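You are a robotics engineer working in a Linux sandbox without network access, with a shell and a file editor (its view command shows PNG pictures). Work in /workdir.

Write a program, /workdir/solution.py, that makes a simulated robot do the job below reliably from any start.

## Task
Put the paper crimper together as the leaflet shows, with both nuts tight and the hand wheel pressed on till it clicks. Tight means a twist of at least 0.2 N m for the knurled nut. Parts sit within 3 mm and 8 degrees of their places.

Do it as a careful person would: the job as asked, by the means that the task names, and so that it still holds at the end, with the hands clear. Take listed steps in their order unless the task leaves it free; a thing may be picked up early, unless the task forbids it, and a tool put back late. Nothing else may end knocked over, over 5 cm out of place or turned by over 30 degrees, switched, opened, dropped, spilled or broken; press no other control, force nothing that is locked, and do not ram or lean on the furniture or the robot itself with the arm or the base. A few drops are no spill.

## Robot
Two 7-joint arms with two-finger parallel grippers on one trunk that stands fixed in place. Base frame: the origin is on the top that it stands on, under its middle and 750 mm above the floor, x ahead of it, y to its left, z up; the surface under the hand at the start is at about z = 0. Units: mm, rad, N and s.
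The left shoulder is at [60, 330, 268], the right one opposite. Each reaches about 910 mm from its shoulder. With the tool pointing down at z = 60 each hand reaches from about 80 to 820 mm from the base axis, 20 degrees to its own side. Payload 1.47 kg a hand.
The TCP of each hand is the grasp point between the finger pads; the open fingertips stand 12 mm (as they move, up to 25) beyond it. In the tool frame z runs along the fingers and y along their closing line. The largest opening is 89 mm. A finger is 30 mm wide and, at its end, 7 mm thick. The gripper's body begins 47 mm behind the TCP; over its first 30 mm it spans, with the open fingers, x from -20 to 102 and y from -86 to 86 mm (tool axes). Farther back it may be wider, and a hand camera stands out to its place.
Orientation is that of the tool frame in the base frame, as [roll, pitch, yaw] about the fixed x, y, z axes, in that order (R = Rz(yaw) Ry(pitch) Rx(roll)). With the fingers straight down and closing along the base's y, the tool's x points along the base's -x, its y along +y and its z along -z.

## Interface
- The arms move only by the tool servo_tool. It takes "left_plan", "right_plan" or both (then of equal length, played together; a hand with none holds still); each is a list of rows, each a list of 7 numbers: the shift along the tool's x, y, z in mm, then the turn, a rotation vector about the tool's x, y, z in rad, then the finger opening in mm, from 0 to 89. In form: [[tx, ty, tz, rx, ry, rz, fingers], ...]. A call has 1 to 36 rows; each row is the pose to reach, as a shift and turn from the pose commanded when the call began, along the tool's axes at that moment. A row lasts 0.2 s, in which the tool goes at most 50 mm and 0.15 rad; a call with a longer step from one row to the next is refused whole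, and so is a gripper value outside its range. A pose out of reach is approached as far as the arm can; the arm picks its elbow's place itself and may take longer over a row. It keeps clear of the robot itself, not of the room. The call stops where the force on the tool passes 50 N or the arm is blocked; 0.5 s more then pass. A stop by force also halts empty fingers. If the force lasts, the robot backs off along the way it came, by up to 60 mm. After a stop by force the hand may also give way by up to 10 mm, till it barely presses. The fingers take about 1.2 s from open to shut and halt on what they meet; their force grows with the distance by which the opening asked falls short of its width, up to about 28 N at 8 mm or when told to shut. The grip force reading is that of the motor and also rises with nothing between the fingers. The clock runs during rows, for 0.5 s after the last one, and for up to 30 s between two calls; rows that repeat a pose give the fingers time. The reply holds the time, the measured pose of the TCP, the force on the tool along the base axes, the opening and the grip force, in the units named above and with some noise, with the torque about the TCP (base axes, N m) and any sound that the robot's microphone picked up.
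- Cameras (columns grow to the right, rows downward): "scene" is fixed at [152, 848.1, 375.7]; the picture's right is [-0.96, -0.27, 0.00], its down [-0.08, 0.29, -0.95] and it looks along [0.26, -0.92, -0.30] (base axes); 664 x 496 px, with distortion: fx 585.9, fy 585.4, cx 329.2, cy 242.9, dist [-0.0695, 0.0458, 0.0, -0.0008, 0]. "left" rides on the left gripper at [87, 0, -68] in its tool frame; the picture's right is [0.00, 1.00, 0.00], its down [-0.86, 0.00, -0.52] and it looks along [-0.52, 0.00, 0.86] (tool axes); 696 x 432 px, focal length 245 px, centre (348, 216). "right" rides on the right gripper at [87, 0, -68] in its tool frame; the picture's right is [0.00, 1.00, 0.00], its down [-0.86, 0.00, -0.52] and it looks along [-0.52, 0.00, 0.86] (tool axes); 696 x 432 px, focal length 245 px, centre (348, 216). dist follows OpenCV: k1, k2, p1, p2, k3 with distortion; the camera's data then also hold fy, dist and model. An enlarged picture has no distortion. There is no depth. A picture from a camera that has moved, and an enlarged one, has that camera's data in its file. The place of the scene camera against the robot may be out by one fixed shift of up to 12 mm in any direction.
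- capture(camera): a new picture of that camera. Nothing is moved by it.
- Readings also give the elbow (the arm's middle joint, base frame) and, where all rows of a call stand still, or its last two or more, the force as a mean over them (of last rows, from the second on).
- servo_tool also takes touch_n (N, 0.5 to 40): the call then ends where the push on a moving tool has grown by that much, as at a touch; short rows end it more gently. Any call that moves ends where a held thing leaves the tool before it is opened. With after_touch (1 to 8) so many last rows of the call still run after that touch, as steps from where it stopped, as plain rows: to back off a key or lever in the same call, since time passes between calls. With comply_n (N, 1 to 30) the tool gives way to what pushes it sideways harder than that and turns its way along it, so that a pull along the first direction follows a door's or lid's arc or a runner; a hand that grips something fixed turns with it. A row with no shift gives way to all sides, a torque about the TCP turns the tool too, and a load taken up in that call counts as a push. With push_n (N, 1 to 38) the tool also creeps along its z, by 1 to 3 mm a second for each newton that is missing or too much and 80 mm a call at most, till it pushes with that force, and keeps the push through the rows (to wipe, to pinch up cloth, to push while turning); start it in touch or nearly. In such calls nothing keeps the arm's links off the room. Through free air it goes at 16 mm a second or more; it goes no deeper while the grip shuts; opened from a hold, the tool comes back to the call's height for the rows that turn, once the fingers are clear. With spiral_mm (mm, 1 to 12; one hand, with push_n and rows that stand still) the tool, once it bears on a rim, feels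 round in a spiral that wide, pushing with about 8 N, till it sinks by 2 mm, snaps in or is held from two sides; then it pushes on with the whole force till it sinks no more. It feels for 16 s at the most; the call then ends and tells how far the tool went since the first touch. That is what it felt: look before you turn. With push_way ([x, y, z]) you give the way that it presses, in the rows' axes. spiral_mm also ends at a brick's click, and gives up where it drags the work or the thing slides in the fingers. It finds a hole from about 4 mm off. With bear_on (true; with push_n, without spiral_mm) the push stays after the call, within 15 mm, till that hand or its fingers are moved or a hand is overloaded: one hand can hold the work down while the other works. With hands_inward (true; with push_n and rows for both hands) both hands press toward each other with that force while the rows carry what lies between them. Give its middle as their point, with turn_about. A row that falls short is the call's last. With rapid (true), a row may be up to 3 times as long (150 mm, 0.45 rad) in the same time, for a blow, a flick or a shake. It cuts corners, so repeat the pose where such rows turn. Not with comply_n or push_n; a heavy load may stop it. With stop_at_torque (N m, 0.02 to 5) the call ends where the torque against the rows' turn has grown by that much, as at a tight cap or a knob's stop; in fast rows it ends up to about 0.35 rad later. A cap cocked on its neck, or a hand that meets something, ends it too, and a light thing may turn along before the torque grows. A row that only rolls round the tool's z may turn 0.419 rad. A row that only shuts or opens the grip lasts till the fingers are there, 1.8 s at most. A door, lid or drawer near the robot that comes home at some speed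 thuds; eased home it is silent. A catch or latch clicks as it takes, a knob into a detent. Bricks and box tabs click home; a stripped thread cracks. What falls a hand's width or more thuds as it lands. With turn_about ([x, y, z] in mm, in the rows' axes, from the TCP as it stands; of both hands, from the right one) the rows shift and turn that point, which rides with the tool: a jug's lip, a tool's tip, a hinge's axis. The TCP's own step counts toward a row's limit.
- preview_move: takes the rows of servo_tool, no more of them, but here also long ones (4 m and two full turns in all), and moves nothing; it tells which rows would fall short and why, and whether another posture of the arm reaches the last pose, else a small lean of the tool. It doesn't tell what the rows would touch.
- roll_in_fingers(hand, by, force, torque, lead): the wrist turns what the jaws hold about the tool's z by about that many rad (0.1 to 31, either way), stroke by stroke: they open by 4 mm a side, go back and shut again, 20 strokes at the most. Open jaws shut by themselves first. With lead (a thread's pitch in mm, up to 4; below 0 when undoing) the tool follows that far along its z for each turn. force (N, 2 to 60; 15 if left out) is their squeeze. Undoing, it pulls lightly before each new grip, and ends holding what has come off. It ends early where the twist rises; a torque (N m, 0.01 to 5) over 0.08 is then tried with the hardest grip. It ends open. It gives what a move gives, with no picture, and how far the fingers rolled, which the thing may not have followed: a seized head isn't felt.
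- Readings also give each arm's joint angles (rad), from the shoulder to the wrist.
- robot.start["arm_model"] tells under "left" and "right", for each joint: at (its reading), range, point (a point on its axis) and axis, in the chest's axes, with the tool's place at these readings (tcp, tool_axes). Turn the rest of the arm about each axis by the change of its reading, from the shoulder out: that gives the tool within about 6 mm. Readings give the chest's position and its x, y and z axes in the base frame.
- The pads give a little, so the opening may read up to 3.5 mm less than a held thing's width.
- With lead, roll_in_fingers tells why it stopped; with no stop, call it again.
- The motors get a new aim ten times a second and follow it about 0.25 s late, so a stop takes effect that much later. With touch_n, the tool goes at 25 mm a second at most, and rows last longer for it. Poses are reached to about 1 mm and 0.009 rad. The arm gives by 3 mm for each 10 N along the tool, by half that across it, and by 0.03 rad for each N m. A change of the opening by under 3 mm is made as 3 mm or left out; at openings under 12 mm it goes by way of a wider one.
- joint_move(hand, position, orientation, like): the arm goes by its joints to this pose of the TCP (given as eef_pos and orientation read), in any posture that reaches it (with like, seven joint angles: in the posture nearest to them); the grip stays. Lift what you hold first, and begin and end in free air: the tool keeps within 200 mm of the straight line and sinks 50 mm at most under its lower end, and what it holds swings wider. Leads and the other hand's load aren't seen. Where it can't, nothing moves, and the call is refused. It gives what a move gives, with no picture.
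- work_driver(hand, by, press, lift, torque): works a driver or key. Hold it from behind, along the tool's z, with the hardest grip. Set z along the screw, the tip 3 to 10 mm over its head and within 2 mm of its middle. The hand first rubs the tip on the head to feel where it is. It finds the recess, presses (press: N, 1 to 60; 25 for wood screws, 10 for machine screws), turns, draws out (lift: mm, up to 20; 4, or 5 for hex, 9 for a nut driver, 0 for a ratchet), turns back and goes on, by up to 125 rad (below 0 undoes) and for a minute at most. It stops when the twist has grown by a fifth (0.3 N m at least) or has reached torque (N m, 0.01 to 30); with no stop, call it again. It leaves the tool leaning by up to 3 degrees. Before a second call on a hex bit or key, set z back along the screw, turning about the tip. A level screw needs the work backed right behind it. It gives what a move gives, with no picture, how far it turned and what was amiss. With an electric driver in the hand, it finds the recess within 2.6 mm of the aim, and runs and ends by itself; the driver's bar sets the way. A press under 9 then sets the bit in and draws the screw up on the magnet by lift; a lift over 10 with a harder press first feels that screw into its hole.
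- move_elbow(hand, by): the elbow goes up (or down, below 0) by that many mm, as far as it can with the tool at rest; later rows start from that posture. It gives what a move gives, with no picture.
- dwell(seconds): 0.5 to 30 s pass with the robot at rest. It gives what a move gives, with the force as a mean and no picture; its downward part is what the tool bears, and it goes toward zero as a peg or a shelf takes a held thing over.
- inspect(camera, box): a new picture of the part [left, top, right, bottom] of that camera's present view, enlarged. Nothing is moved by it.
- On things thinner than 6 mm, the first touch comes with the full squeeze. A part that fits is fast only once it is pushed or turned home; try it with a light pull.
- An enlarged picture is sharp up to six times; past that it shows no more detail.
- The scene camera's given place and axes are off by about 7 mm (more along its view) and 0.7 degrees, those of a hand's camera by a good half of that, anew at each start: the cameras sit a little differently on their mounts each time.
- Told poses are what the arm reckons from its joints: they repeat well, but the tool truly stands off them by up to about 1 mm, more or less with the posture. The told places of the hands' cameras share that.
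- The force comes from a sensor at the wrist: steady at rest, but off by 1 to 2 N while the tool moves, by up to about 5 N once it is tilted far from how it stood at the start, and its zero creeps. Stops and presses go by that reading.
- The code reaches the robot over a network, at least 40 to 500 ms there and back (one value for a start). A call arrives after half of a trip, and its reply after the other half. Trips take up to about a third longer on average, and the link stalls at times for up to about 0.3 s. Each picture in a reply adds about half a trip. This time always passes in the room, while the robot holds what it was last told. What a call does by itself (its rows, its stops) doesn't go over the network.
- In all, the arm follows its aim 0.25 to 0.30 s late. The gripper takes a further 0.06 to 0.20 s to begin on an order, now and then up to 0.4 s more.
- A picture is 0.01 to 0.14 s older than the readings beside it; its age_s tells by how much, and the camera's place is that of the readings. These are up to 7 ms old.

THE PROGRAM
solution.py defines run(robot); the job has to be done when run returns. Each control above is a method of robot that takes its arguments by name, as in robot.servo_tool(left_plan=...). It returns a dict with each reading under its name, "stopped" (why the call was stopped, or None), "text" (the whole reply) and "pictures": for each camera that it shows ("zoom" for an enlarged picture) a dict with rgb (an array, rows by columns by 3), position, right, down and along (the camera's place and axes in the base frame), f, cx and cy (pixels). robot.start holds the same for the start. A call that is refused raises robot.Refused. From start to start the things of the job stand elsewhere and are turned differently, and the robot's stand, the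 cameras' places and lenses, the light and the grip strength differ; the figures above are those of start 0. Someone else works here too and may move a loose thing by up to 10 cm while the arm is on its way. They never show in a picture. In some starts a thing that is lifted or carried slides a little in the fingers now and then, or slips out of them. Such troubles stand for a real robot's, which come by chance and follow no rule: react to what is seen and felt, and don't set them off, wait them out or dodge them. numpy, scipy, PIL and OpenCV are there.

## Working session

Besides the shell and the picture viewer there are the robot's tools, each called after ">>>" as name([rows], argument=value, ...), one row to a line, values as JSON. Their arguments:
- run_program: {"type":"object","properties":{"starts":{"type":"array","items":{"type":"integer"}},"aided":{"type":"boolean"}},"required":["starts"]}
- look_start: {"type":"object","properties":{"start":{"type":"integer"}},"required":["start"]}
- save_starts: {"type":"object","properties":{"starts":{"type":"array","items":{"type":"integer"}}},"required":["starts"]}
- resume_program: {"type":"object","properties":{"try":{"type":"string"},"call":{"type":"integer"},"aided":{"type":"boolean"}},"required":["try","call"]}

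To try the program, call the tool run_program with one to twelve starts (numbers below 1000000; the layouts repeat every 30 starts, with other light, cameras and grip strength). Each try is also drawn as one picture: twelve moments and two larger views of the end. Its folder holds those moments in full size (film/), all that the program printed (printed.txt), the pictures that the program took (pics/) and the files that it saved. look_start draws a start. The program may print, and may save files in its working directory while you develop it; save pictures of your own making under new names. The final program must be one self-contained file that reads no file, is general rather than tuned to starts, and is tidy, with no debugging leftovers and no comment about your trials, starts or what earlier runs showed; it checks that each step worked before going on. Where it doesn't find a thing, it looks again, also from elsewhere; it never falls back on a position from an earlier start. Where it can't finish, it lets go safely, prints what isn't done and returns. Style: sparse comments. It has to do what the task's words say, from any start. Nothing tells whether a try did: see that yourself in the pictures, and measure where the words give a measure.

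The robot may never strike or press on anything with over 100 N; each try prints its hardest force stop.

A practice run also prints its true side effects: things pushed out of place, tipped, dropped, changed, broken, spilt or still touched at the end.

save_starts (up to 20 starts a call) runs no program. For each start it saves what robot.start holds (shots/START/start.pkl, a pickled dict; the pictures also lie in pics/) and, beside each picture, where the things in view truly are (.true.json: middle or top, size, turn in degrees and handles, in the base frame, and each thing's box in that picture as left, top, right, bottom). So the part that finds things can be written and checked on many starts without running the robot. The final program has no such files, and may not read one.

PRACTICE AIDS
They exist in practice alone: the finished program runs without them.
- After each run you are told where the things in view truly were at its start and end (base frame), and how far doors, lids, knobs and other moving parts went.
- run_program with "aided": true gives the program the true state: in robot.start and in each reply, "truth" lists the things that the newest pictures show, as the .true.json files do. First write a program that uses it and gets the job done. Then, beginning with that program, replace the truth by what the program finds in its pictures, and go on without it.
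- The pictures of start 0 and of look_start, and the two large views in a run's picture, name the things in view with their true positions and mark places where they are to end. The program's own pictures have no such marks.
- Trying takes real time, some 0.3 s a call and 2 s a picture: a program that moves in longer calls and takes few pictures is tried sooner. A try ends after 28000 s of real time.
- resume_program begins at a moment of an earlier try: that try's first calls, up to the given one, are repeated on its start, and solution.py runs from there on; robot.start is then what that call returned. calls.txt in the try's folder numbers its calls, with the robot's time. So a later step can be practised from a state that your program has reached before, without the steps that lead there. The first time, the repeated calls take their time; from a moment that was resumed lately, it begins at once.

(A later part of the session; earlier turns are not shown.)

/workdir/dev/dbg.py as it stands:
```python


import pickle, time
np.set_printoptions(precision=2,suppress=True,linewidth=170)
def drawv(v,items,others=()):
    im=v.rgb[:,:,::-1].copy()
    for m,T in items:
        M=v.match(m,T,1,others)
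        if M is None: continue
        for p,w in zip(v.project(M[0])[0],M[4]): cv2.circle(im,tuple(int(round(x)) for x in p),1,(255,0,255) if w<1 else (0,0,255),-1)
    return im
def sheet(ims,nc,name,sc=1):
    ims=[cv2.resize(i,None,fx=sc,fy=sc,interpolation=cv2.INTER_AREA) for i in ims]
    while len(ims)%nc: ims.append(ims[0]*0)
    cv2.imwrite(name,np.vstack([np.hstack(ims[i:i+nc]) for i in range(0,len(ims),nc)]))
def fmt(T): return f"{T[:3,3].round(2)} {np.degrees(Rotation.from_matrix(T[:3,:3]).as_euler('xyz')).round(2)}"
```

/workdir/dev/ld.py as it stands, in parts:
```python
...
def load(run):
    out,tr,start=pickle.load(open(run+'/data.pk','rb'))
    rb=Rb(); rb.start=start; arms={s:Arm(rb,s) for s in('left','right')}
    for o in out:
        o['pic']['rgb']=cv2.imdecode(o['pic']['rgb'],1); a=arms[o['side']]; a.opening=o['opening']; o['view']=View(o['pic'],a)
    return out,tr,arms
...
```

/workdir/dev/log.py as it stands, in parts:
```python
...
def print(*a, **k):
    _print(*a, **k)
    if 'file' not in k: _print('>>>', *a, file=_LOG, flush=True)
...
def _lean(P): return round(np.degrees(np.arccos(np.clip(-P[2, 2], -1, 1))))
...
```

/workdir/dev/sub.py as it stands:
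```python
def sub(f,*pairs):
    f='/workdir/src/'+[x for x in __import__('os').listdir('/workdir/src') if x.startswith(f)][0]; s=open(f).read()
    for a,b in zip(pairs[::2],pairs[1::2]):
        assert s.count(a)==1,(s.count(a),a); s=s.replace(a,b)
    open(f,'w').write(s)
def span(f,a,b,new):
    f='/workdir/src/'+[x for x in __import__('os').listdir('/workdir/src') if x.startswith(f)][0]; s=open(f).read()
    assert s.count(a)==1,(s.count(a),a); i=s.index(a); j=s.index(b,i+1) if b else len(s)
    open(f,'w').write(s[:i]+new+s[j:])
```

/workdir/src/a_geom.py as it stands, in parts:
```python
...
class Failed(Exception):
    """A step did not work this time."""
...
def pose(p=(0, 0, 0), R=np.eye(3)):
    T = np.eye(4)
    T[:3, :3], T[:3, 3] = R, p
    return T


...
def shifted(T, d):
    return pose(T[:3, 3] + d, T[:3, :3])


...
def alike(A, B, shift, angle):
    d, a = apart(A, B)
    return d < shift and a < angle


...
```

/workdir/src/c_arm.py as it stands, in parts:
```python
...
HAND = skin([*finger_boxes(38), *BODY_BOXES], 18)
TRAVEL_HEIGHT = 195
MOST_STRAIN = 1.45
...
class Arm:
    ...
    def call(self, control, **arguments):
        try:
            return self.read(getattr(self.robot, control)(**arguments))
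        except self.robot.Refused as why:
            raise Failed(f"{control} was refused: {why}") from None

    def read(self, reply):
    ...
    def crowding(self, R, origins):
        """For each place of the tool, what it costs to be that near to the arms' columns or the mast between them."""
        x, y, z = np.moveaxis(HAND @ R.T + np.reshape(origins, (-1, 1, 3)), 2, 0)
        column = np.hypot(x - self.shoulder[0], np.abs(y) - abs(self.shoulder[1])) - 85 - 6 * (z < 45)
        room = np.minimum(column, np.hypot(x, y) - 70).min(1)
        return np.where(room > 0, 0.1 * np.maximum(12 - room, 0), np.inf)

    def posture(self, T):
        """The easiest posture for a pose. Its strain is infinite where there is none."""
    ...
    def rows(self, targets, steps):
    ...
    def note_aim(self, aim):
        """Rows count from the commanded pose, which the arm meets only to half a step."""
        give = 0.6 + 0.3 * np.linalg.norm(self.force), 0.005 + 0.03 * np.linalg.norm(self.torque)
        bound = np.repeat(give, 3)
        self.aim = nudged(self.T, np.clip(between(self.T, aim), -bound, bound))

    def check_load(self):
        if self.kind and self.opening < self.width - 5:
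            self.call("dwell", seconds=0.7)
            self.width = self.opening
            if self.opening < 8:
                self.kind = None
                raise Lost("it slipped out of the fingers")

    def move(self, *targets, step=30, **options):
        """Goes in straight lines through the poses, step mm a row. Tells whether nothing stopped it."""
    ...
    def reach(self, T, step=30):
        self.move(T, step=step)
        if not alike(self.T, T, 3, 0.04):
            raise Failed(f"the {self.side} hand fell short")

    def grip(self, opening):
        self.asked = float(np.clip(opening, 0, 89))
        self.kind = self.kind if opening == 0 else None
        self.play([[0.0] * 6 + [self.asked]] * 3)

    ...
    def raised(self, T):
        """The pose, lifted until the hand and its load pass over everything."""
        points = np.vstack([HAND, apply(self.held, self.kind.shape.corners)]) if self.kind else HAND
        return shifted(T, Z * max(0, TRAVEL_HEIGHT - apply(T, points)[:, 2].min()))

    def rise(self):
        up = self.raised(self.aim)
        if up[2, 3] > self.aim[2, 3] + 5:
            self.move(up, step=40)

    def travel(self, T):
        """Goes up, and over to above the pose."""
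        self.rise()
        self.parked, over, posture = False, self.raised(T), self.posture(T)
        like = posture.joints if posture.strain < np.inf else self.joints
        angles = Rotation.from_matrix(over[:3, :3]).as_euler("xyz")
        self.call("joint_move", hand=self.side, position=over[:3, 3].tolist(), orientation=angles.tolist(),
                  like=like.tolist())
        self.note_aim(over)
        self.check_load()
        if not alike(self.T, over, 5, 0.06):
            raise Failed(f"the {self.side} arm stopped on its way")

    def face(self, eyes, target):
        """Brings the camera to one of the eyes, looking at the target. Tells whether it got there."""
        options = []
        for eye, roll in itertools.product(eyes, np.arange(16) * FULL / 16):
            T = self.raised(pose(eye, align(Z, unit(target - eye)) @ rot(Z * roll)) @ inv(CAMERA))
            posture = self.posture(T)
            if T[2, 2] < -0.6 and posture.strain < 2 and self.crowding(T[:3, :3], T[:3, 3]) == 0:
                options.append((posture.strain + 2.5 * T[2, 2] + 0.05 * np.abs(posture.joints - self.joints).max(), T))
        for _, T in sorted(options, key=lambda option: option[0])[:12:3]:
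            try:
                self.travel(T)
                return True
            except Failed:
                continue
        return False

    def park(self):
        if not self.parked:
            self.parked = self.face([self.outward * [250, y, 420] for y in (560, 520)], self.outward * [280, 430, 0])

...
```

>>> resume_program(try="027_start63", call=577)

```text
start 63: the program ran to its end; ended at 1235 s after 18 calls; force stops 0; side effects: crimp wheel is still touched; picture: runs/028_start63/film.png
truly, at the start (base frame, mm): crimper frame middle [280.0, 13.0, 70.0], turned 103.0 degrees; bearing block middle [352.0, -169.0, 22.0], turned -166.0 degrees; pressure block middle [195.0, -364.0, 22.0], turned 24.0 degrees; bearing block middle [360.0, -391.0, 22.0], turned -48.0 degrees; pressure block middle [261.0, -421.0, 22.0], turned -7.0 degrees; drive roller middle [212.0, 323.0, 23.0], turned -177.0 degrees; top roller middle [301.0, 338.0, 23.0], turned -177.0 degrees; bridge plate middle [190.0, -259.0, 23.0], turned -89.0 degrees; knurled nut middle [349.0, -231.0, 19.0], turned 30.0 degrees; knurled nut middle [360.0, -280.0, 19.0], turned -15.0 degrees; hand wheel middle [348.0, 221.0, 22.0], turned -25.0 degrees; glue nozzle middle [480.0, -345.0, 169.0], turned to 120.0 degrees (shut 0.0, open 120.0); glue bottle collar middle [480.0, -345.0, 150.0], turned -128.0 degrees; glue bottle middle [480.0, -345.0, 78.0], turned -128.0 degrees; wide three-petal cone middle [432.0, 96.0, 18.0], its own corners [[397.0, 130.0, 16.0], [405.0, 57.0, 9.0], [423.0, 57.0, 30.0], [458.0, 102.0, 3.0]], 49% lying open; narrow three-petal cone middle [429.0, 14.0, 27.0], its own corners [[403.0, 43.0, 2.0], [417.0, -24.0, 2.0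], [454.0, -14.0, 2.0], [460.0, 41.0, 1.0]], 67% lying open
truly, at the end (base frame, mm): crimper frame middle [276.0, 32.0, 70.0], turned 100.0 degrees; bearing block middle [267.0, 82.0, 27.0], turned -80.0 degrees; pressure block middle [284.0, -17.0, 98.0], turned 100.0 degrees; pressure block middle [266.0, 82.0, 97.0], turned -80.0 degrees; drive roller middle [277.0, 23.0, 49.0], turned 6.0 degrees; top roller middle [275.0, 34.0, 77.0], turned -166.0 degrees; bridge plate middle [276.0, 32.0, 125.0], turned -80.0 degrees; knurled nut middle [250.0, 78.0, 130.0], turned -7.0 degrees; knurled nut middle [148.0, -378.0, 10.0], turned 83.0 degrees; hand wheel middle [295.0, -58.0, 51.0], turned 13.0 degrees; narrow three-petal cone middle [429.0, 14.0, 27.0], its own corners [[403.0, 43.0, 2.0], [417.0, -24.0, 2.0], [454.0, -14.0, 2.0], [460.0, 41.0, 1.0]], 67% lying open; wide two-petal cone middle [496.0, -36.0, 11.0], its own corners [[466.0, -28.0, 23.0], [486.0, -63.0, 1.0], [497.0, -70.0, 15.0], [514.0, -21.0, 4.0]], 47% lying open; wide three-petal cone middle [432.0, 96.0, 18.0], its own corners [[397.0, 130.0, 16.0], [405.0, 57.0, 9.0], [423.0, 57.0, 30.0], [458.0, 102.0, 3.0]], 49% lying open; parts board middle [262.0, -285.0, 5.0], turned -90.0 degrees; paper bud middle [520.0, -169.0, 4.0], its own corners [[504.0, -158.0, 5.0], [502.0, -172.0, 5.0], [535.0, -175.0, 2.0], [536.0, -171.0, 2.0]], 100% lying open; one-petal cone middle [540.0, -101.0, 6.0], its own corners [[524.0, -89.0, 13.0], [523.0, -111.0, 11.0], [557.0, -103.0, 2.0], [557.0, -99.0, 2.0]], 84% lying open
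truly, parts that move: glue nozzle turns from 0 (shut) to 120 (open) degrees: 120 at the start, 120 to 120 on the way, 120 at the end
time_s: 1213.3
left_eef_pos: [303.1, -96.1, 59.0]
left_orientation: [-2.854, 0.489, -1.206]
left_ft_force: [2.7, -9.8, -1.3]
left_torque: [-0.14, -0.15, -0.1]
left_opening: 44.5
left_grip_force: 25.4
left_joint angles: [1.611, 0.723, -0.527, 1.639, 0.01, 1.316, -0.166]
left_elbow: [76.9, 100.9, 458.0]
right_eef_pos: [286.0, -505.5, 331.7]
right_orientation: [2.957, -0.283, -2.337]
right_ft_force: [0.3, -0.8, 0.0]
right_torque: [0.13, 0.05, -0.04]
right_opening: 70.5
right_grip_force: 0.1
right_joint angles: [-1.22, -0.557, 0.559, 2.164, 0.007, 1.658, 1.604]
right_elbow: [46.1, -210.1, 539.8]
left joints allow a turn about the tool's z of: [3.142, -2.618]
chest position: [-0.1, 0.2, 268.1]
chest axes: [[1.0, 0.0, 0.0], [0.0, 1.0, 0.0], [0.0, 0.0, 1.0]]
way in tool [-0.88  0.    0.48]
2 0.2175999999999941 [  3.9 -13.9  -2.4] 14.4 [-0.17 -0.12 -0.06] 44.5 25.5 None None
4 1.1273999999999968 [  4.2 -16.3  -2.2] 16.8 [-0.14 -0.16 -0.07] 44.5 25.9 None None
6 2.868200000000008 [  3.  -16.5  -1.7] 16.8 [-0.2  -0.12 -0.01] 44.5 25.3 None None
8 4.534400000000002 [  3.7 -17.1  -2.4] 17.5 [-0.22 -0.13 -0.02] 44.5 25.4 None None
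10 7.2036000000000024 [  2.3 -16.3  -1.9] 16.4 [-0.27 -0.16 -0.02] 44.5 25.5 None None
12 7.931000000000002 [  2.6 -17.3  -2. ] 17.4 [-0.3  -0.15 -0.01] 44.5 25.1 None None
14 10.216799999999997 [  2.5 -17.1  -2.1] 17.2 [-0.25 -0.13 -0.01] 44.5 25.3 None None
16 12.542000000000002 [  2.5 -16.8  -2.1] 16.9 [-0.28 -0.14 -0.02] 44.5 25.4 None None
18 14.139800000000008 [  2.9 -18.3  -1.9] 18.5 [-0.3  -0.15 -0.02] 44.5 25.4 None None
20 16.029799999999998 [  2.7 -17.2  -2.4] 17.4 [-0.29 -0.16 -0.03] 44.5 25.3 None None
22 18.4752 [  3.  -17.8  -2.3] 18.0 [-0.29 -0.13 -0.02] 44.5 25.6 None None
24 20.508199999999995 [  2.8 -16.8  -2.1] 17.0 [-0.3  -0.12 -0.01] 44.5 25.3 None None
26 21.9982 [  2.4 -17.4  -2. ] 17.5 [-0.31 -0.13 -0.01] 44.5 25.2 None None
```

```bash
cd /workdir && python -c "
import cv2,numpy as np
d='runs/027_start60/'
a=cv2.imread(d+'v0410_locate.jpg'); b=cv2.imread(d+'v0442_survey_fail.jpg'); h=cv2.imread(d+'v0046_survey.png'); print(a.shape,b.shape,h.shape)
W=1500
r=lambda i: cv2.resize(i,(W,int(i.shape[0]*W/i.shape[1])))
cv2.imwrite('tmp_a.png',np.vstack([r(a),r(b),r(h)]))"
```

```text
(432, 2088, 3) (432, 2784, 3) (360, 680, 3)
```

View /workdir/tmp_a.png

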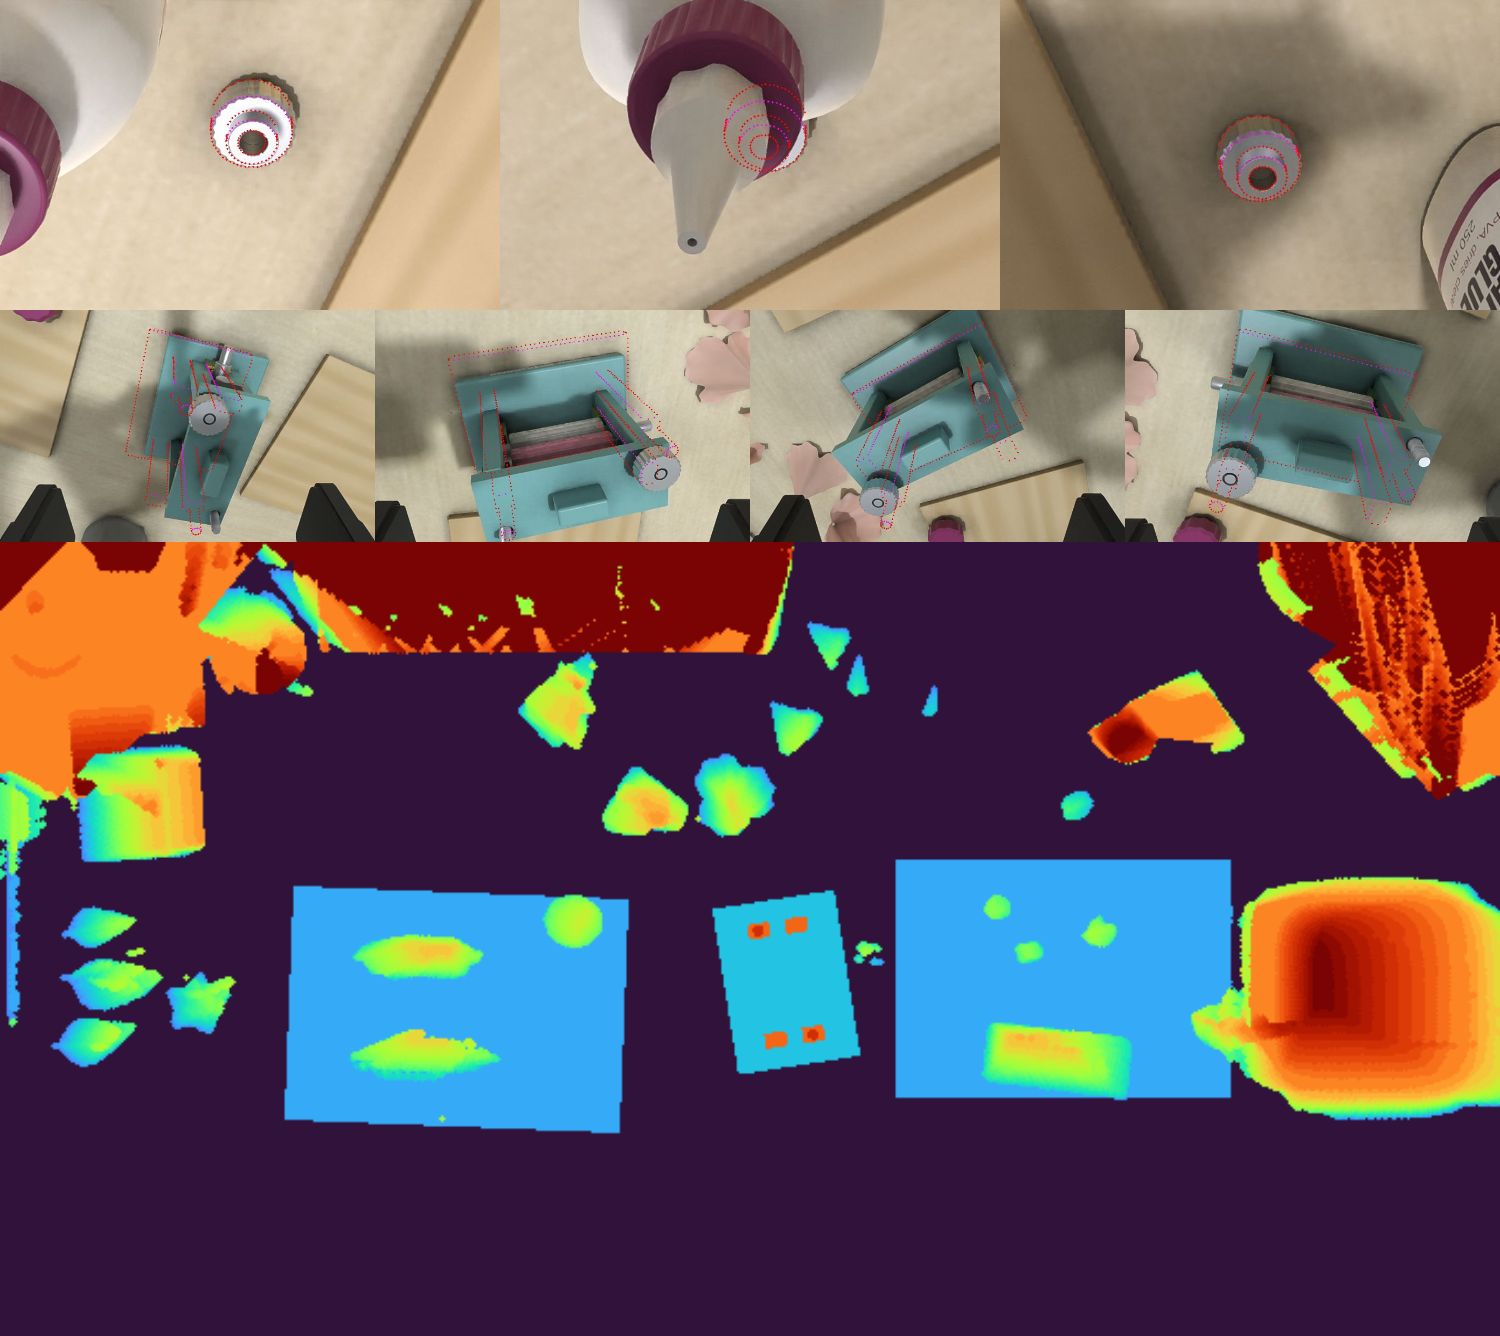

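```bash
cd /workdir && ls runs/027_start60/pics | wc -l; ls runs/027_start60/pics | sed -n '1,6p;270,330p' | grep -v json | tr '\n' ' '; sed -n 400,430p runs/027_start60/calls.txt | tr '\n' ';'; cat dev/ld.py; head -c 600 $(ls runs/027_start60/pics/*.json | sed -n 30p)
```

```text
526
000_left.png 000_right.png 000_scene.png 370_right.png 371_zoom.png 373_right.png 374_zoom.png 376_right.png 377_zoom.png 381_zoom.png 388_zoom.png 389_zoom.png 392_zoom.png 393_zoom.png 402_zoom.png 448_zoom.png 449_zoom.png 451_right.png 452_zoom.png 454_right.png 455_zoom.png 457_right.png 458_zoom.png 462_zoom.png 473_left.png 475_left.png 477_left.png 479_left.png 481_left.png 482_zoom.png 484_left.png 485_zoom.png 487_left.png 488_zoom.png 400 738.3 s joint_move;401 738.6 s capture;402 738.9 s inspect;403 740.6 s joint_move;404 740.8 s capture;405 741.1 s inspect;406 743.9 s joint_move;407 744.1 s capture;408 744.5 s inspect;409 751.9 s joint_move;410 753.8 s servo_tool;411 755.8 s servo_tool;412 756.0 s inspect;413 759.8 s servo_tool;414 760.9 s servo_tool;415 762.8 s servo_tool;416 765.0 s servo_tool;417 766.4 s dwell;418 767.7 s servo_tool;419 772.8 s joint_move;420 774.5 s servo_tool;421 776.0 s joint_move;422 776.2 s capture;423 778.6 s joint_move;424 778.9 s capture;425 784.5 s joint_move;426 784.7 s capture;427 788.8 s joint_move;428 789.0 s capture;429 791.5 s joint_move;430 791.8 s capture;import glob
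_src=''.join(open(f).read() for f in sorted(glob.glob('/workdir/src/*.py')))
exec(compile(_src,'sol','exec')); exec(open('/workdir/dev/dbg.py').read())
class Rb: pass
def load(run):
    out,tr,start=pickle.load(open(run+'/data.pk','rb'))
    rb=Rb(); rb.start=start; arms={s:Arm(rb,s) for s in('left','right')}
    for o in out:
        o['pic']['rgb']=cv2.imdecode(o['pic']['rgb'],1); a=arms[o['side']]; a.opening=o['opening']; o['view']=View(o['pic'],a)
    return out,tr,arms
def prep(run):
    out,tr,arms=load(run); Fs={}
    fr=[t for t in tr if t['name']=='crimper frame'][0]
    for s,a in arms.items():
        a.tint=np.median([o['view'].hues()[:330:4,::4].reshape(-1,3) for o in out if o['side']==s and o['tag'][0]=='survey'],(0,1))
        Fs[s]=calibrate(a,[o['view'] for o in out if o['side']==s and o['tag'][0]=='frame'],pose([*fr['centre'][:2],0],rot(Z*np.radians(fr['yaw']))))
    return out,tr,arms,Fs
RUNS=sorted(glob.glob('/workdir/runs/02[23]_*'))
def heat(h,top=180): return cv2.applyColorMap((np.sqrt(np.clip(h/top,0,1))*255).astype(np.uint8),cv2.COLORMAP_TURBO)[::-1,::-1]
{"position": [428.9, -434.7, 309.6], "right": [-0.6623, -0.749, -0.0198], "down": [-0.6511, 0.5623, 0.5097], "along": [-0.3707, 0.3505, -0.8601], "f": 245.0, "cx": 348.0, "cy": 216.0, "age_s": 0.041}
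```

```bash
cd /workdir && cat > dev/bott.py <<'E'
import json,glob,cv2,numpy as np,sys
d=sys.argv[1]; ims=[]
for f in sorted(glob.glob(d+'/pics/*.json')):
    n=int(f.split('/')[-1].split('_')[0])
    if not int(sys.argv[2])<=n<=int(sys.argv[3]) or 'scene' in f: continue
    j=json.load(open(f)); R=np.c_[j['right'],j['down'],j['along']]
    P=np.array([[480,-345,z] for z in (169,150,130,0)]+[[480+25*np.cos(a),-345+25*np.sin(a),0] for a in np.arange(0,6.3,.2)])
    q=(P-j['position'])@R; uv=q[:,:2]/q[:,2:]*j['f']+[j['cx'],j['cy']]
    if q[0,2]<20 or not(0<uv[1,0]<696 and 0<uv[1,1]<432) or j['position'][1]>0: continue
    im=cv2.imread(f[:-4]+'png')
    for p in uv: cv2.circle(im,(int(p[0]),int(p[1])),2,(0,255,0),-1)
    c=uv[1].astype(int); s=int(j['f']/q[1,2]*50); im=cv2.copyMakeBorder(im,600,600,600,600,0)[600+c[1]-s:600+c[1]+s,600+c[0]-s:600+c[0]+s]
    im=cv2.resize(im,(300,300)); cv2.putText(im,str(n),(5,20),0,.7,(0,0,255),2); ims.append(im)
ims=ims[:15]; ims+=[ims[0]*0]*(-len(ims)%5)
cv2.imwrite('tmp_a.png',np.vstack([np.hstack(ims[i:i+5]) for i in range(0,len(ims),5)]))
E
python dev/bott.py runs/027_start60 360 560
```

```text
(no output)
```

View /workdir/tmp_a.png

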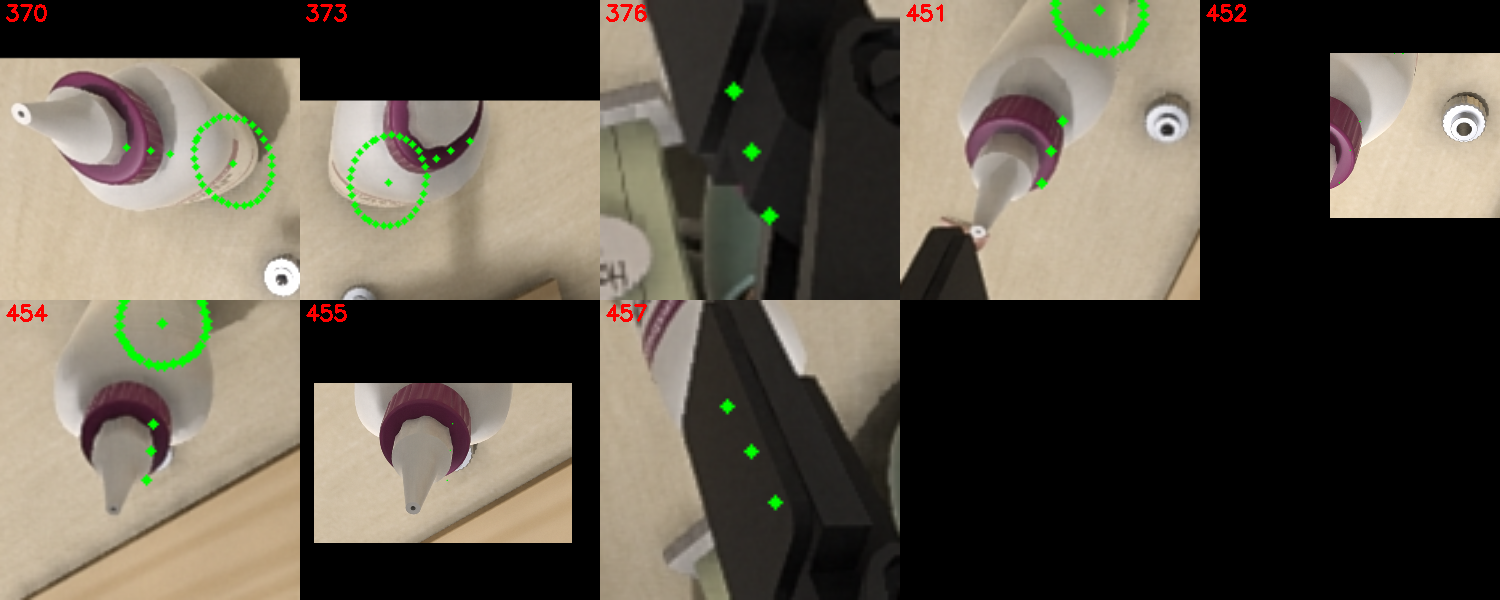

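```bash
cd /workdir && python dev/bott.py runs/027_start60 1 369; grep -n 'locate\|plan \|set_down\|release' runs/027_start60/log.txt | cut -c1-150 | head -50; python - <<'E'
import json
for t in json.load(open('/workdir/shots/0/pics/000_scene.true.json')) if __import__('os').path.exists('/workdir/shots/0/pics/000_scene.true.json') else []:
    print(t)
E
ls shots/0 shots/0/pics
```

```text
3:#55 82s locate bearing block [ 304. -318.] -> [ 303.3 -317.9   21.5][-0. -0. 60.] up [ 0. -0.  1.] 0.70 3
4:#55 82s plan right c2.3 w20 g13 15>15 seat
11:#72 118s   release [50.   0.9 53. ][ 0. -0. -0.] F [-1.9  3.1  0.2] lean 15
14:#87 134s locate bearing block [ 286. -110.] -> [ 285.3 -110.7   13.3][ 12. 121. 121.] up [0. 1. 0.] 0.67 3
15:#87 134s plan left c4.4 w20 g13 45>45 seat
25:#110 183s   release [-50.8   0.2  32.4][-180.    0.    0.] F [-3.6  1.4  0.5] lean 46
28:#125 204s locate drive roller [192. 298.] -> [194.6 302.8  22.9][ 71.  68. -71.] up [-1.  0. -0.] 0.69 3
29:#125 204s locate top roller [282. 302.] -> [284.9 299.5  22.6][ 71.  68. -71.] up [-1.  0. -0.] 0.50 3
30:#125 204s plan left c2.6 w29 g13 25>5 seat
37:#142 241s   release [-0.1 -0.2 48.9][24. 88. 24.] F [-0.3  0.7  1.6] lean 5
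40:#157 259s locate top roller [282. 302.] -> [284.5 299.2  23.2][ 71.  68. -71.] up [-1.  0.  0.] 0.68 3
41:#157 259s plan left c1.1 w29 g13 15>5 seat
48:#174 296s   release [ 0.3 -0.6 78. ][16. 89. 15.] F [-0.3  0.5  2.4] lean 5
51:#190 317s locate pressure block [ 286. -254.] -> [ 285.8 -254.    22.4][0. 0. 9.] up [-0.  0.  1.] 0.72 3
52:#190 317s plan right c2.0 w20 g13 0>0 seat
59:#207 348s   release [-50.5  -0.7  97.4][-0.  0.  0.] F [ 0.4 -2.9  0.8] lean 2
62:#222 368s locate pressure block [ 216. -422.] -> [ 214.1 -420.8   21.5][ 0. -0. 49.] up [0. 0. 1.] 0.77 3
63:#222 368s plan right c2.1 w26 g13 45>45 [ 320. -326.   22.]
65:#230 390s set_down
67:#231 390s set_down FAILED joint_move was refused: it found no way there; nothing moved 
69:#231 390s set_down
70:#234 398s   release [  14.2 -299.3   23. ][-0.  0. 36.] F [-0.3 -0.3  0. ] lean 45
71:#246 413s locate pressure block [ 320. -326.] -> [ 319.9 -327.4   21.3][   0.    0. -134.] up [-0.  0.  1.] 0.70 3
72:#246 413s plan right c1.6 w20 g13 8>7 seat
79:#263 447s   release [50.3  0.2 97.4][ -0.  -0. 180.] F [-0.3 -0.2 -0.4] lean 8
82:#278 468s locate bridge plate [ 192. -274.] -> [ 189.1 -277.7    8.3][ 0. -0. 83.] up [0. 0. 1.] 0.59 3
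83:#278 468s plan right c1.9 w32 g13 30>30 seat
89:#287 486s set_down
90:#290 494s   release [  14.5 -297.6   10.6][ 0. -0. 66.] F [-0.2 -0.3 -5. ] lean 30
91:#302 508s locate bridge plate [ 320. -326.] -> [ 319.9 -326.2    8.9][-0.  0. 75.] up [-0.  0.  1.] 0.77 3
92:#302 508s plan right c0.8 w14 g13 0>0 seat
99:#319 540s   release [  0.4  -0.5 112.1][-0.  0.  0.] F [-0.6 -0.1 -4.9] lean 0
102:#334 556s locate nut [ 328. -228.] -> [ 326.7 -225.9   18.4][ -0.   0. 135.] up [-0.  0.  1.] 0.66 3
103:#334 556s plan right c1.0 w26 g13 8>7 seat
110:#351 590s   release [ 50.1  17.2 139.1][ -0.   0. 135.] F [-0.6 -0.2 -0.6] lean 7
115:#395 727s   release None F [-0.2 -0.9 -0.1] lean 0
118:#410 744s locate nut [ 416. -292.] -> [ 418.4 -299.4    9.2][ -6. 180.   0.] up [-0.  0. -1.] 0.45 3
119:#410 744s plan right c2.5 w26 g13 0>0 [ 320.  -230.    18.5]
time_s
things
shots/0:
pics
start.pkl

shots/0/pics:
000_left.json
000_left.png
000_left.true.json
000_right.json
000_right.png
000_right.true.json
000_scene.json
000_scene.png
000_scene.true.json
```

View /workdir/tmp_a.png

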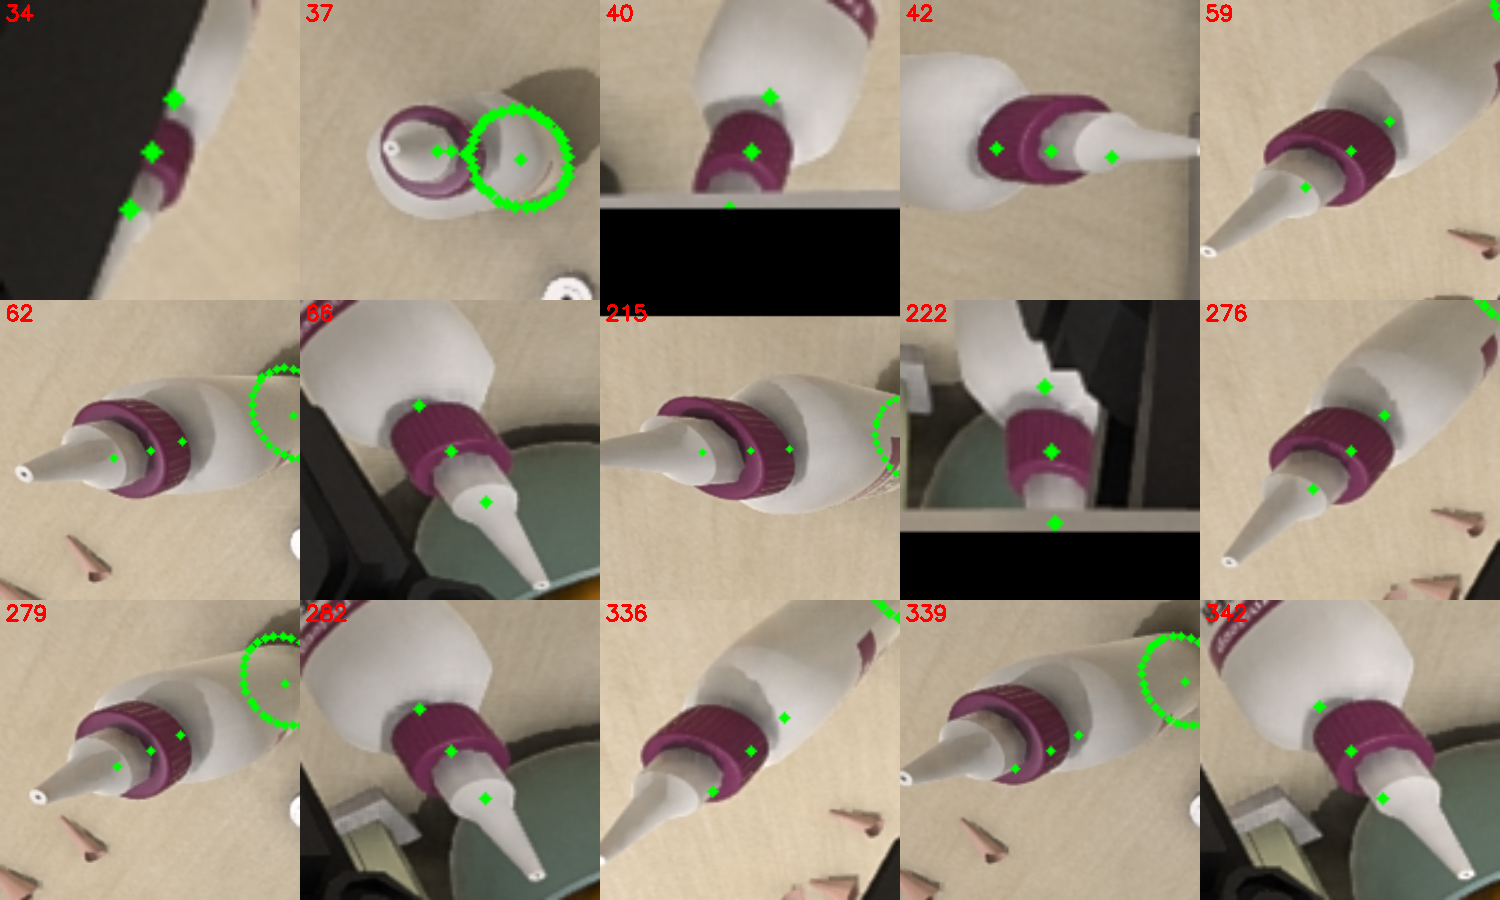

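```bash
cd /workdir && python - <<'E'
import json,glob
seen={}
for f in glob.glob('/workdir/shots/*/pics/*.true.json'):
    for t in json.load(open(f))['things']:
        seen.setdefault(t['name'],[]).append(t)
for n,v in seen.items():
    t=v[0]; c=t.get('centre') or t.get('top')
    import numpy as np
    C=np.array([x.get('centre') or x.get('top') for x in v])
    print(n,len(v),C.min(0),C.max(0),t.get('size'))
print(seen['bearing block'][0])
E
cat dev/plantest.py dev/off.py
```

```text
crimper frame 90 [206. -43.  70.] [315.  37.  70.] [150.0, 110.0, 139.0]
bearing block 180 [ 183. -436.   10.] [ 391. -110.   22.] [20.0, 26.0, 26.0]
pressure block 180 [ 183. -431.   10.] [ 403. -114.   22.] [20.0, 26.0, 26.0]
drive roller 90 [184. 277.  23.] [219. 323.  23.] [29.0, 29.0, 142.0]
top roller 90 [274. 294.  23.] [309. 340.  23.] [29.0, 29.0, 120.0]
bridge plate 90 [ 181. -347.   20.] [ 343. -124.   23.] [128.0, 52.0, 28.0]
knurled nut 177 [ 181. -426.   10.] [ 417. -126.   19.] [27.0, 27.0, 19.0]
hand wheel 90 [183. 121.  14.] [388. 362.  22.] [46.0, 46.0, 25.0]
glue nozzle 87 [ 480. -345.  169.] [ 480. -345.  169.] None
glue bottle collar 87 [ 480. -345.  150.] [ 480. -345.  150.] [29.0, 28.0, 16.0]
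glue bottle 66 [ 480. -345.   78.] [ 480. -345.   78.] [61.0, 41.0, 155.0]
parts board 12 [ 262. -285.    5.] [ 262. -285.    5.] [300.0, 210.0, 9.0]
bird house ornament 12 [ 509. -607.  138.] [ 509. -607.  138.] [153.0, 50.0, 276.0]
leaflet 12 [663. 175. 133.] [668. 180. 133.] [420.0, 193.0, 265.0]
wide two-petal cone 15 [496. -36.  11.] [496. -36.  11.] None
wide three-petal cone 63 [432.  96.  18.] [432.  96.  18.] None
narrow three-petal cone 63 [429.  14.  27.] [429.  14.  27.] None
thirty second key 6 [ 207. -559.   99.] [ 207. -559.   99.] None
oval sign 6 [ 500. -595.   91.] [ 500. -595.   91.] [86.0, 3.0, 65.0]
sixty second key 3 [ 207. -589.   99.] [ 207. -589.   99.] None
rose bouquet 3 [ 427. -811.  145.] [ 427. -811.  145.] [189.0, 193.0, 276.0]
nail lamp 3 [ 249. -564.   50.] [ 249. -564.   50.] [210.0, 197.0, 99.0]
flattened three-petal cone 9 [509. 186.  12.] [509. 186.  12.] None
paper bud 3 [ 520. -169.    4.] [ 520. -169.    4.] None
one-petal cone 3 [ 540. -101.    6.] [ 540. -101.    6.] None
{'name': 'bearing block', 'centre': [352.0, -169.0, 22.0], 'size': [20.0, 26.0, 26.0], 'yaw': -166.0, 'tilt': 0, 'foot_top_z': [9.0, 35.0]}
exec(open('/workdir/dev/ld.py').read())
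import sys
NAMES={'bearing block':BEARING_BLOCK,'drive roller':DRIVE,'top roller':IDLER,'pressure block':PRESSURE_BLOCK,'bridge plate':PLATE,'knurled nut':KNURLED_NUT,'hand wheel':HAND_WHEEL}
def lean(P): return round(np.degrees(np.arccos(np.clip(-P[2,2],-1,1))))
for run in RUNS[int(sys.argv[1])::int(sys.argv[2])]:
    out,tr,arms,Fs=prep(run)
    job=Job.__new__(Job); job.arms=list(arms.values()); job.frame=Fs['right']; job.built=[]; job.spurned=[]
    vs=[o['view'] for o in out if o['tag'][0]=='survey']; job.table=Table(vs)
    for o in out:
        if o['tag'][0]=='look': job.table.carve(o['view'])
    job.table.take(FRAME,job.frame)
    t0=time.time(); end=job.stub_end(); print(run[-2:],'end',end,round(time.time()-t0,1))
    steps=[(BEARING_BLOCK, in_slots(27)), (DRIVE, [roller_seat(AXLE_HEIGHT, end)]), (IDLER, [roller_seat(76, 1)]),(PRESSURE_BLOCK, in_slots(97)), (PLATE, [Seat(Z * POST_TOP, STUD_TOP - POST_TOP)]),(KNURLED_NUT, on_studs()), (HAND_WHEEL, [wheel_seat(end)])]
    for (n,k),(_,seats) in zip(NAMES.items(),steps):
        sp=job.spots(k,vs)
        for t in tr:
            if t['name']!=n: continue
            p,yaw=min(sp,key=lambda s:np.linalg.norm(s[0]-t['centre'][:2]))
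            zs=[o['view'] for o in out if o['tag'][0]=='part' and o['tag'][3]==t['centre']]
            T,s=locate(k,zs,p,yaw,job.ground(),job.standing()[:1]); txt=f"  {n[:3]} {t['centre'][:2]} t{t['tilt']} s{s:.2f}"
            if k is DRIVE:
                N,ag=locate(IDLER,[o['view'] for o in out if o['tag'][0]=='look' and o['side']=='left'],*job.spots(IDLER,vs)[0],job.ground()); txt+=f' idler {ag:.2f} {N[:3,3].round()}'
                job.table.take(TOP_ROLLER,N); job.table.put(TOP_ROLLER,N)
            for it in range(4):
                t0=time.time(); pl=job.plan(k,T,seats)
                if pl is None: txt+=' NONE'; break
                txt+=f" | {"ROUGH "*pl.rough}{pl.arm.side[0]} c{pl.cost:.1f} w{pl.width:.0f} g{pl.gap:.0f} {lean(T@pl.tool)}>{lean(pl.goal.T@pl.tool)}"
                job.table.take(k.shape,T)
                if pl.goal.seat:
                    a=pl.arm; a.kind,a.width,a.held=k,pl.width,inv(pl.tool)
                    txt+=f" drop{job.room().best_goal(a,[pl.goal])[1]:.0f} {time.time()-t0:.1f}s"; a.kind=None; break
                txt+=f" at{pl.goal.T[:3,3].round()} {time.time()-t0:.1f}s"; T=k.tidied(pl.goal.T)
            seat=pl.goal.seat if pl and pl.goal.seat else seats[0]; seats.remove(seat); job.built.append((k,seat))
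            if k is KNURLED_NUT: seat.T[2,3]=130
            print(txt,flush=True)
exec(open('/workdir/dev/ld.py').read())
import sys
NAMES={'bearing block':BEARING_BLOCK,'drive roller':DRIVE,'top roller':IDLER,'pressure block':PRESSURE_BLOCK,'bridge plate':PLATE,'knurled nut':KNURLED_NUT,'hand wheel':HAND_WHEEL}
def lean(P): return round(np.degrees(np.arccos(np.clip(-P[2,2],-1,1))))
def mkjob(n):
    run=[r for r in RUNS if r.endswith('start%d'%n)][0]
    out,tr,arms,Fs=prep(run)
    job=Job.__new__(Job); job.arms=list(arms.values()); job.frame=Fs['right']; job.built=[]; job.spurned=[]
    vs=[o['view'] for o in out if o['tag'][0]=='survey']; job.table=Table(vs)
    for o in out:
        if o['tag'][0]=='look': job.table.carve(o['view'])
    job.table.take(FRAME,job.frame)
    return job,out,tr,vs
def loc(job,out,vs,t):
    k=NAMES[t['name']]
    p,yaw=min(job.spots(k,vs),key=lambda s:np.linalg.norm(s[0]-t['centre'][:2]))
    zs=[o['view'] for o in out if o['tag'][0]=='part' and o['tag'][3]==t['centre']]
    return (k,*locate(k,zs,p,yaw,job.ground(),job.standing()[:1]))
def why(room,arm,g,T,gap):
    R,o=T[:3,:3]@g.R,apply(T,g.origins); P=pose(o[g.costs.argmin()],R); p=arm.posture(P)
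    if arm.crowding(R,o).min()==np.inf: return 'crowd'
    if p.strain>MOST_STRAIN: return f'strain{p.strain:.1f}'
    h=arm.posture(arm.raised(P)).strain
    if h>MOST_STRAIN+.5: return f'high{h:.1f}'
    if room.strain(arm,P)==np.inf: return 'links'
    a,=room.dips(R,o,finger_points(g.width,gap),room.firm); b,=room.dips(R,o,BODY,room.wider[8])
    c=room.costs(arm,g,T,gap)[0]
    return f'tips{a.min():.0f} body{b.min():.0f} c{c.min():.1f}'
def table_of(job,k,T):
    room=job.room((k.shape,T))
    for g in grasps(k,T):
        R=T[:3,:3]@g.R
        w=[why(room,a,g,T,7) for a in job.arms]
        print('  w',g.width,'z',R[:,2].round(2),'x',R[:,0].round(2),w)
```

```bash
cd /workdir
python - <<'E'
exec(open('dev/sub.py').read())
sub('c','TRAVEL_HEIGHT = 195','TRAVEL_HEIGHT = 250')
span('c','    def travel(self, T):','    def face(self','''    def swing(self, T, like):
        """Goes to a pose by the joints. Tells whether the robot found a way."""
        angles = Rotation.from_matrix(T[:3, :3]).as_euler("xyz")
        try:
            self.call("joint_move", hand=self.side, position=T[:3, 3].tolist(), orientation=angles.tolist(), like=like.tolist())
        except Failed:
            return False
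        self.note_aim(T)
        self.check_load()
        if not alike(self.T, T, 5, 0.06):
            raise Failed(f"the {self.side} arm stopped on its way")
        return True

    def stopover(self, T, like, share):
        """An easy upright pose with its joint angles, a share of the way round the column from here to T."""
        here, there = (np.arctan2(*(P[:2, 3] - self.shoulder[:2])[::-1]) for P in (self.T, T))
        place = np.r_[self.shoulder[:2], 350] + rot(Z * (here + share * (there - here))) @ X * 370
        poses = [self.raised(pose(place, R @ DOWN)) for R in rz(np.arange(24) * FULL / 24)]
        options = [(P, posture.joints) for P in poses if (posture := self.posture(P)).strain < 1]
        return min(options, key=lambda option: abs(option[1][6] - self.joints[6] - share * (like[6] - self.joints[6])))

    def travel(self, T):
        """Goes up, and over to above the pose: at once where the robot finds a way, else by stopovers."""
        self.rise()
        self.parked, posture = False, self.posture(T)
        like = posture.joints if posture.strain < np.inf else self.joints
        route = [(self.raised(T), like)] + [self.stopover(T, like, share) for share in (1, 0.5, 0)]
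        while route:
            reached = next((i for i, stop in enumerate(route) if self.swing(*stop)), None)
            if reached is None:
                raise Failed(f"the {self.side} arm finds no way there")
            route = route[:reached]

''')
E
cat > dev/exp_travel.py <<'E'


def run(robot):
    job = Job(Spy(robot)); rng = np.random.default_rng(int(abs(robot.start['left_eef_pos'][0] * 1000 + robot.start['right_eef_pos'][1] * 77))); rec = []
    for arm in job.arms: arm.move(shifted(arm.aim, Z * max(5, 340 - arm.aim[2, 3])))
    for arm, n in zip(job.arms, (25, 45)):
        job.use(arm); arm.grip(26)
        for k in range(n):
            while True:
                zone = rng.random() < 0.5
                p = np.array([rng.uniform(170, 400), rng.uniform(-90, 90) if zone else arm.outward[1] * rng.uniform(-200, 440), rng.uniform(20, 140) if zone else 20])
                if not zone and rng.random() < 0.5: p[0] = rng.uniform(180, 240)
                R = rot(Z * rng.uniform(0, FULL)) @ DOWN @ rot(Y * rng.uniform(-1.05, 1.05)) @ rot(X * rng.normal() * 0.15)
                T = pose(p, R)
                if arm.posture(T).strain < MOST_STRAIN and arm.posture(arm.raised(T)).strain < MOST_STRAIN + .5 and arm.crowding(R, p) < 5: break
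            q0, T0, n0, t0 = arm.joints, arm.T, _S['n'], _S['t']
            try: arm.travel(T); ok = 1
            except Failed as e: ok = 0; say('FAIL', e)
            say(arm.side, ok, 'calls', _S['n'] - n0, 't', round(_S['t'] - t0, 1), fmt(T), _lean(T), 'from', q0, 'like', arm.posture(T).joints, 'got', arm.joints)
            rec.append((arm.side, ok, _S['n'] - n0, q0, T0, T, arm.posture(T).joints, arm.joints))
            if not ok:
                try:
                    r = arm.robot.preview_move(**{arm.side + '_plan': arm.rows([arm.raised(T)], [40])[:36]}); say('   preview', r['text'][:400].replace('\n', ' | '))
                    arm.reach(arm.raised(T)); say('   servo ok', arm.joints)
                except Exception as e: say('   servo fails', e, _dm(arm.T, arm.raised(T)))
    pickle.dump(rec, open('rec.pk', 'wb'))
    for arm in job.arms: arm.park()
E
dev/mk dev/exp_travel.py
```

```text
(no output)
```

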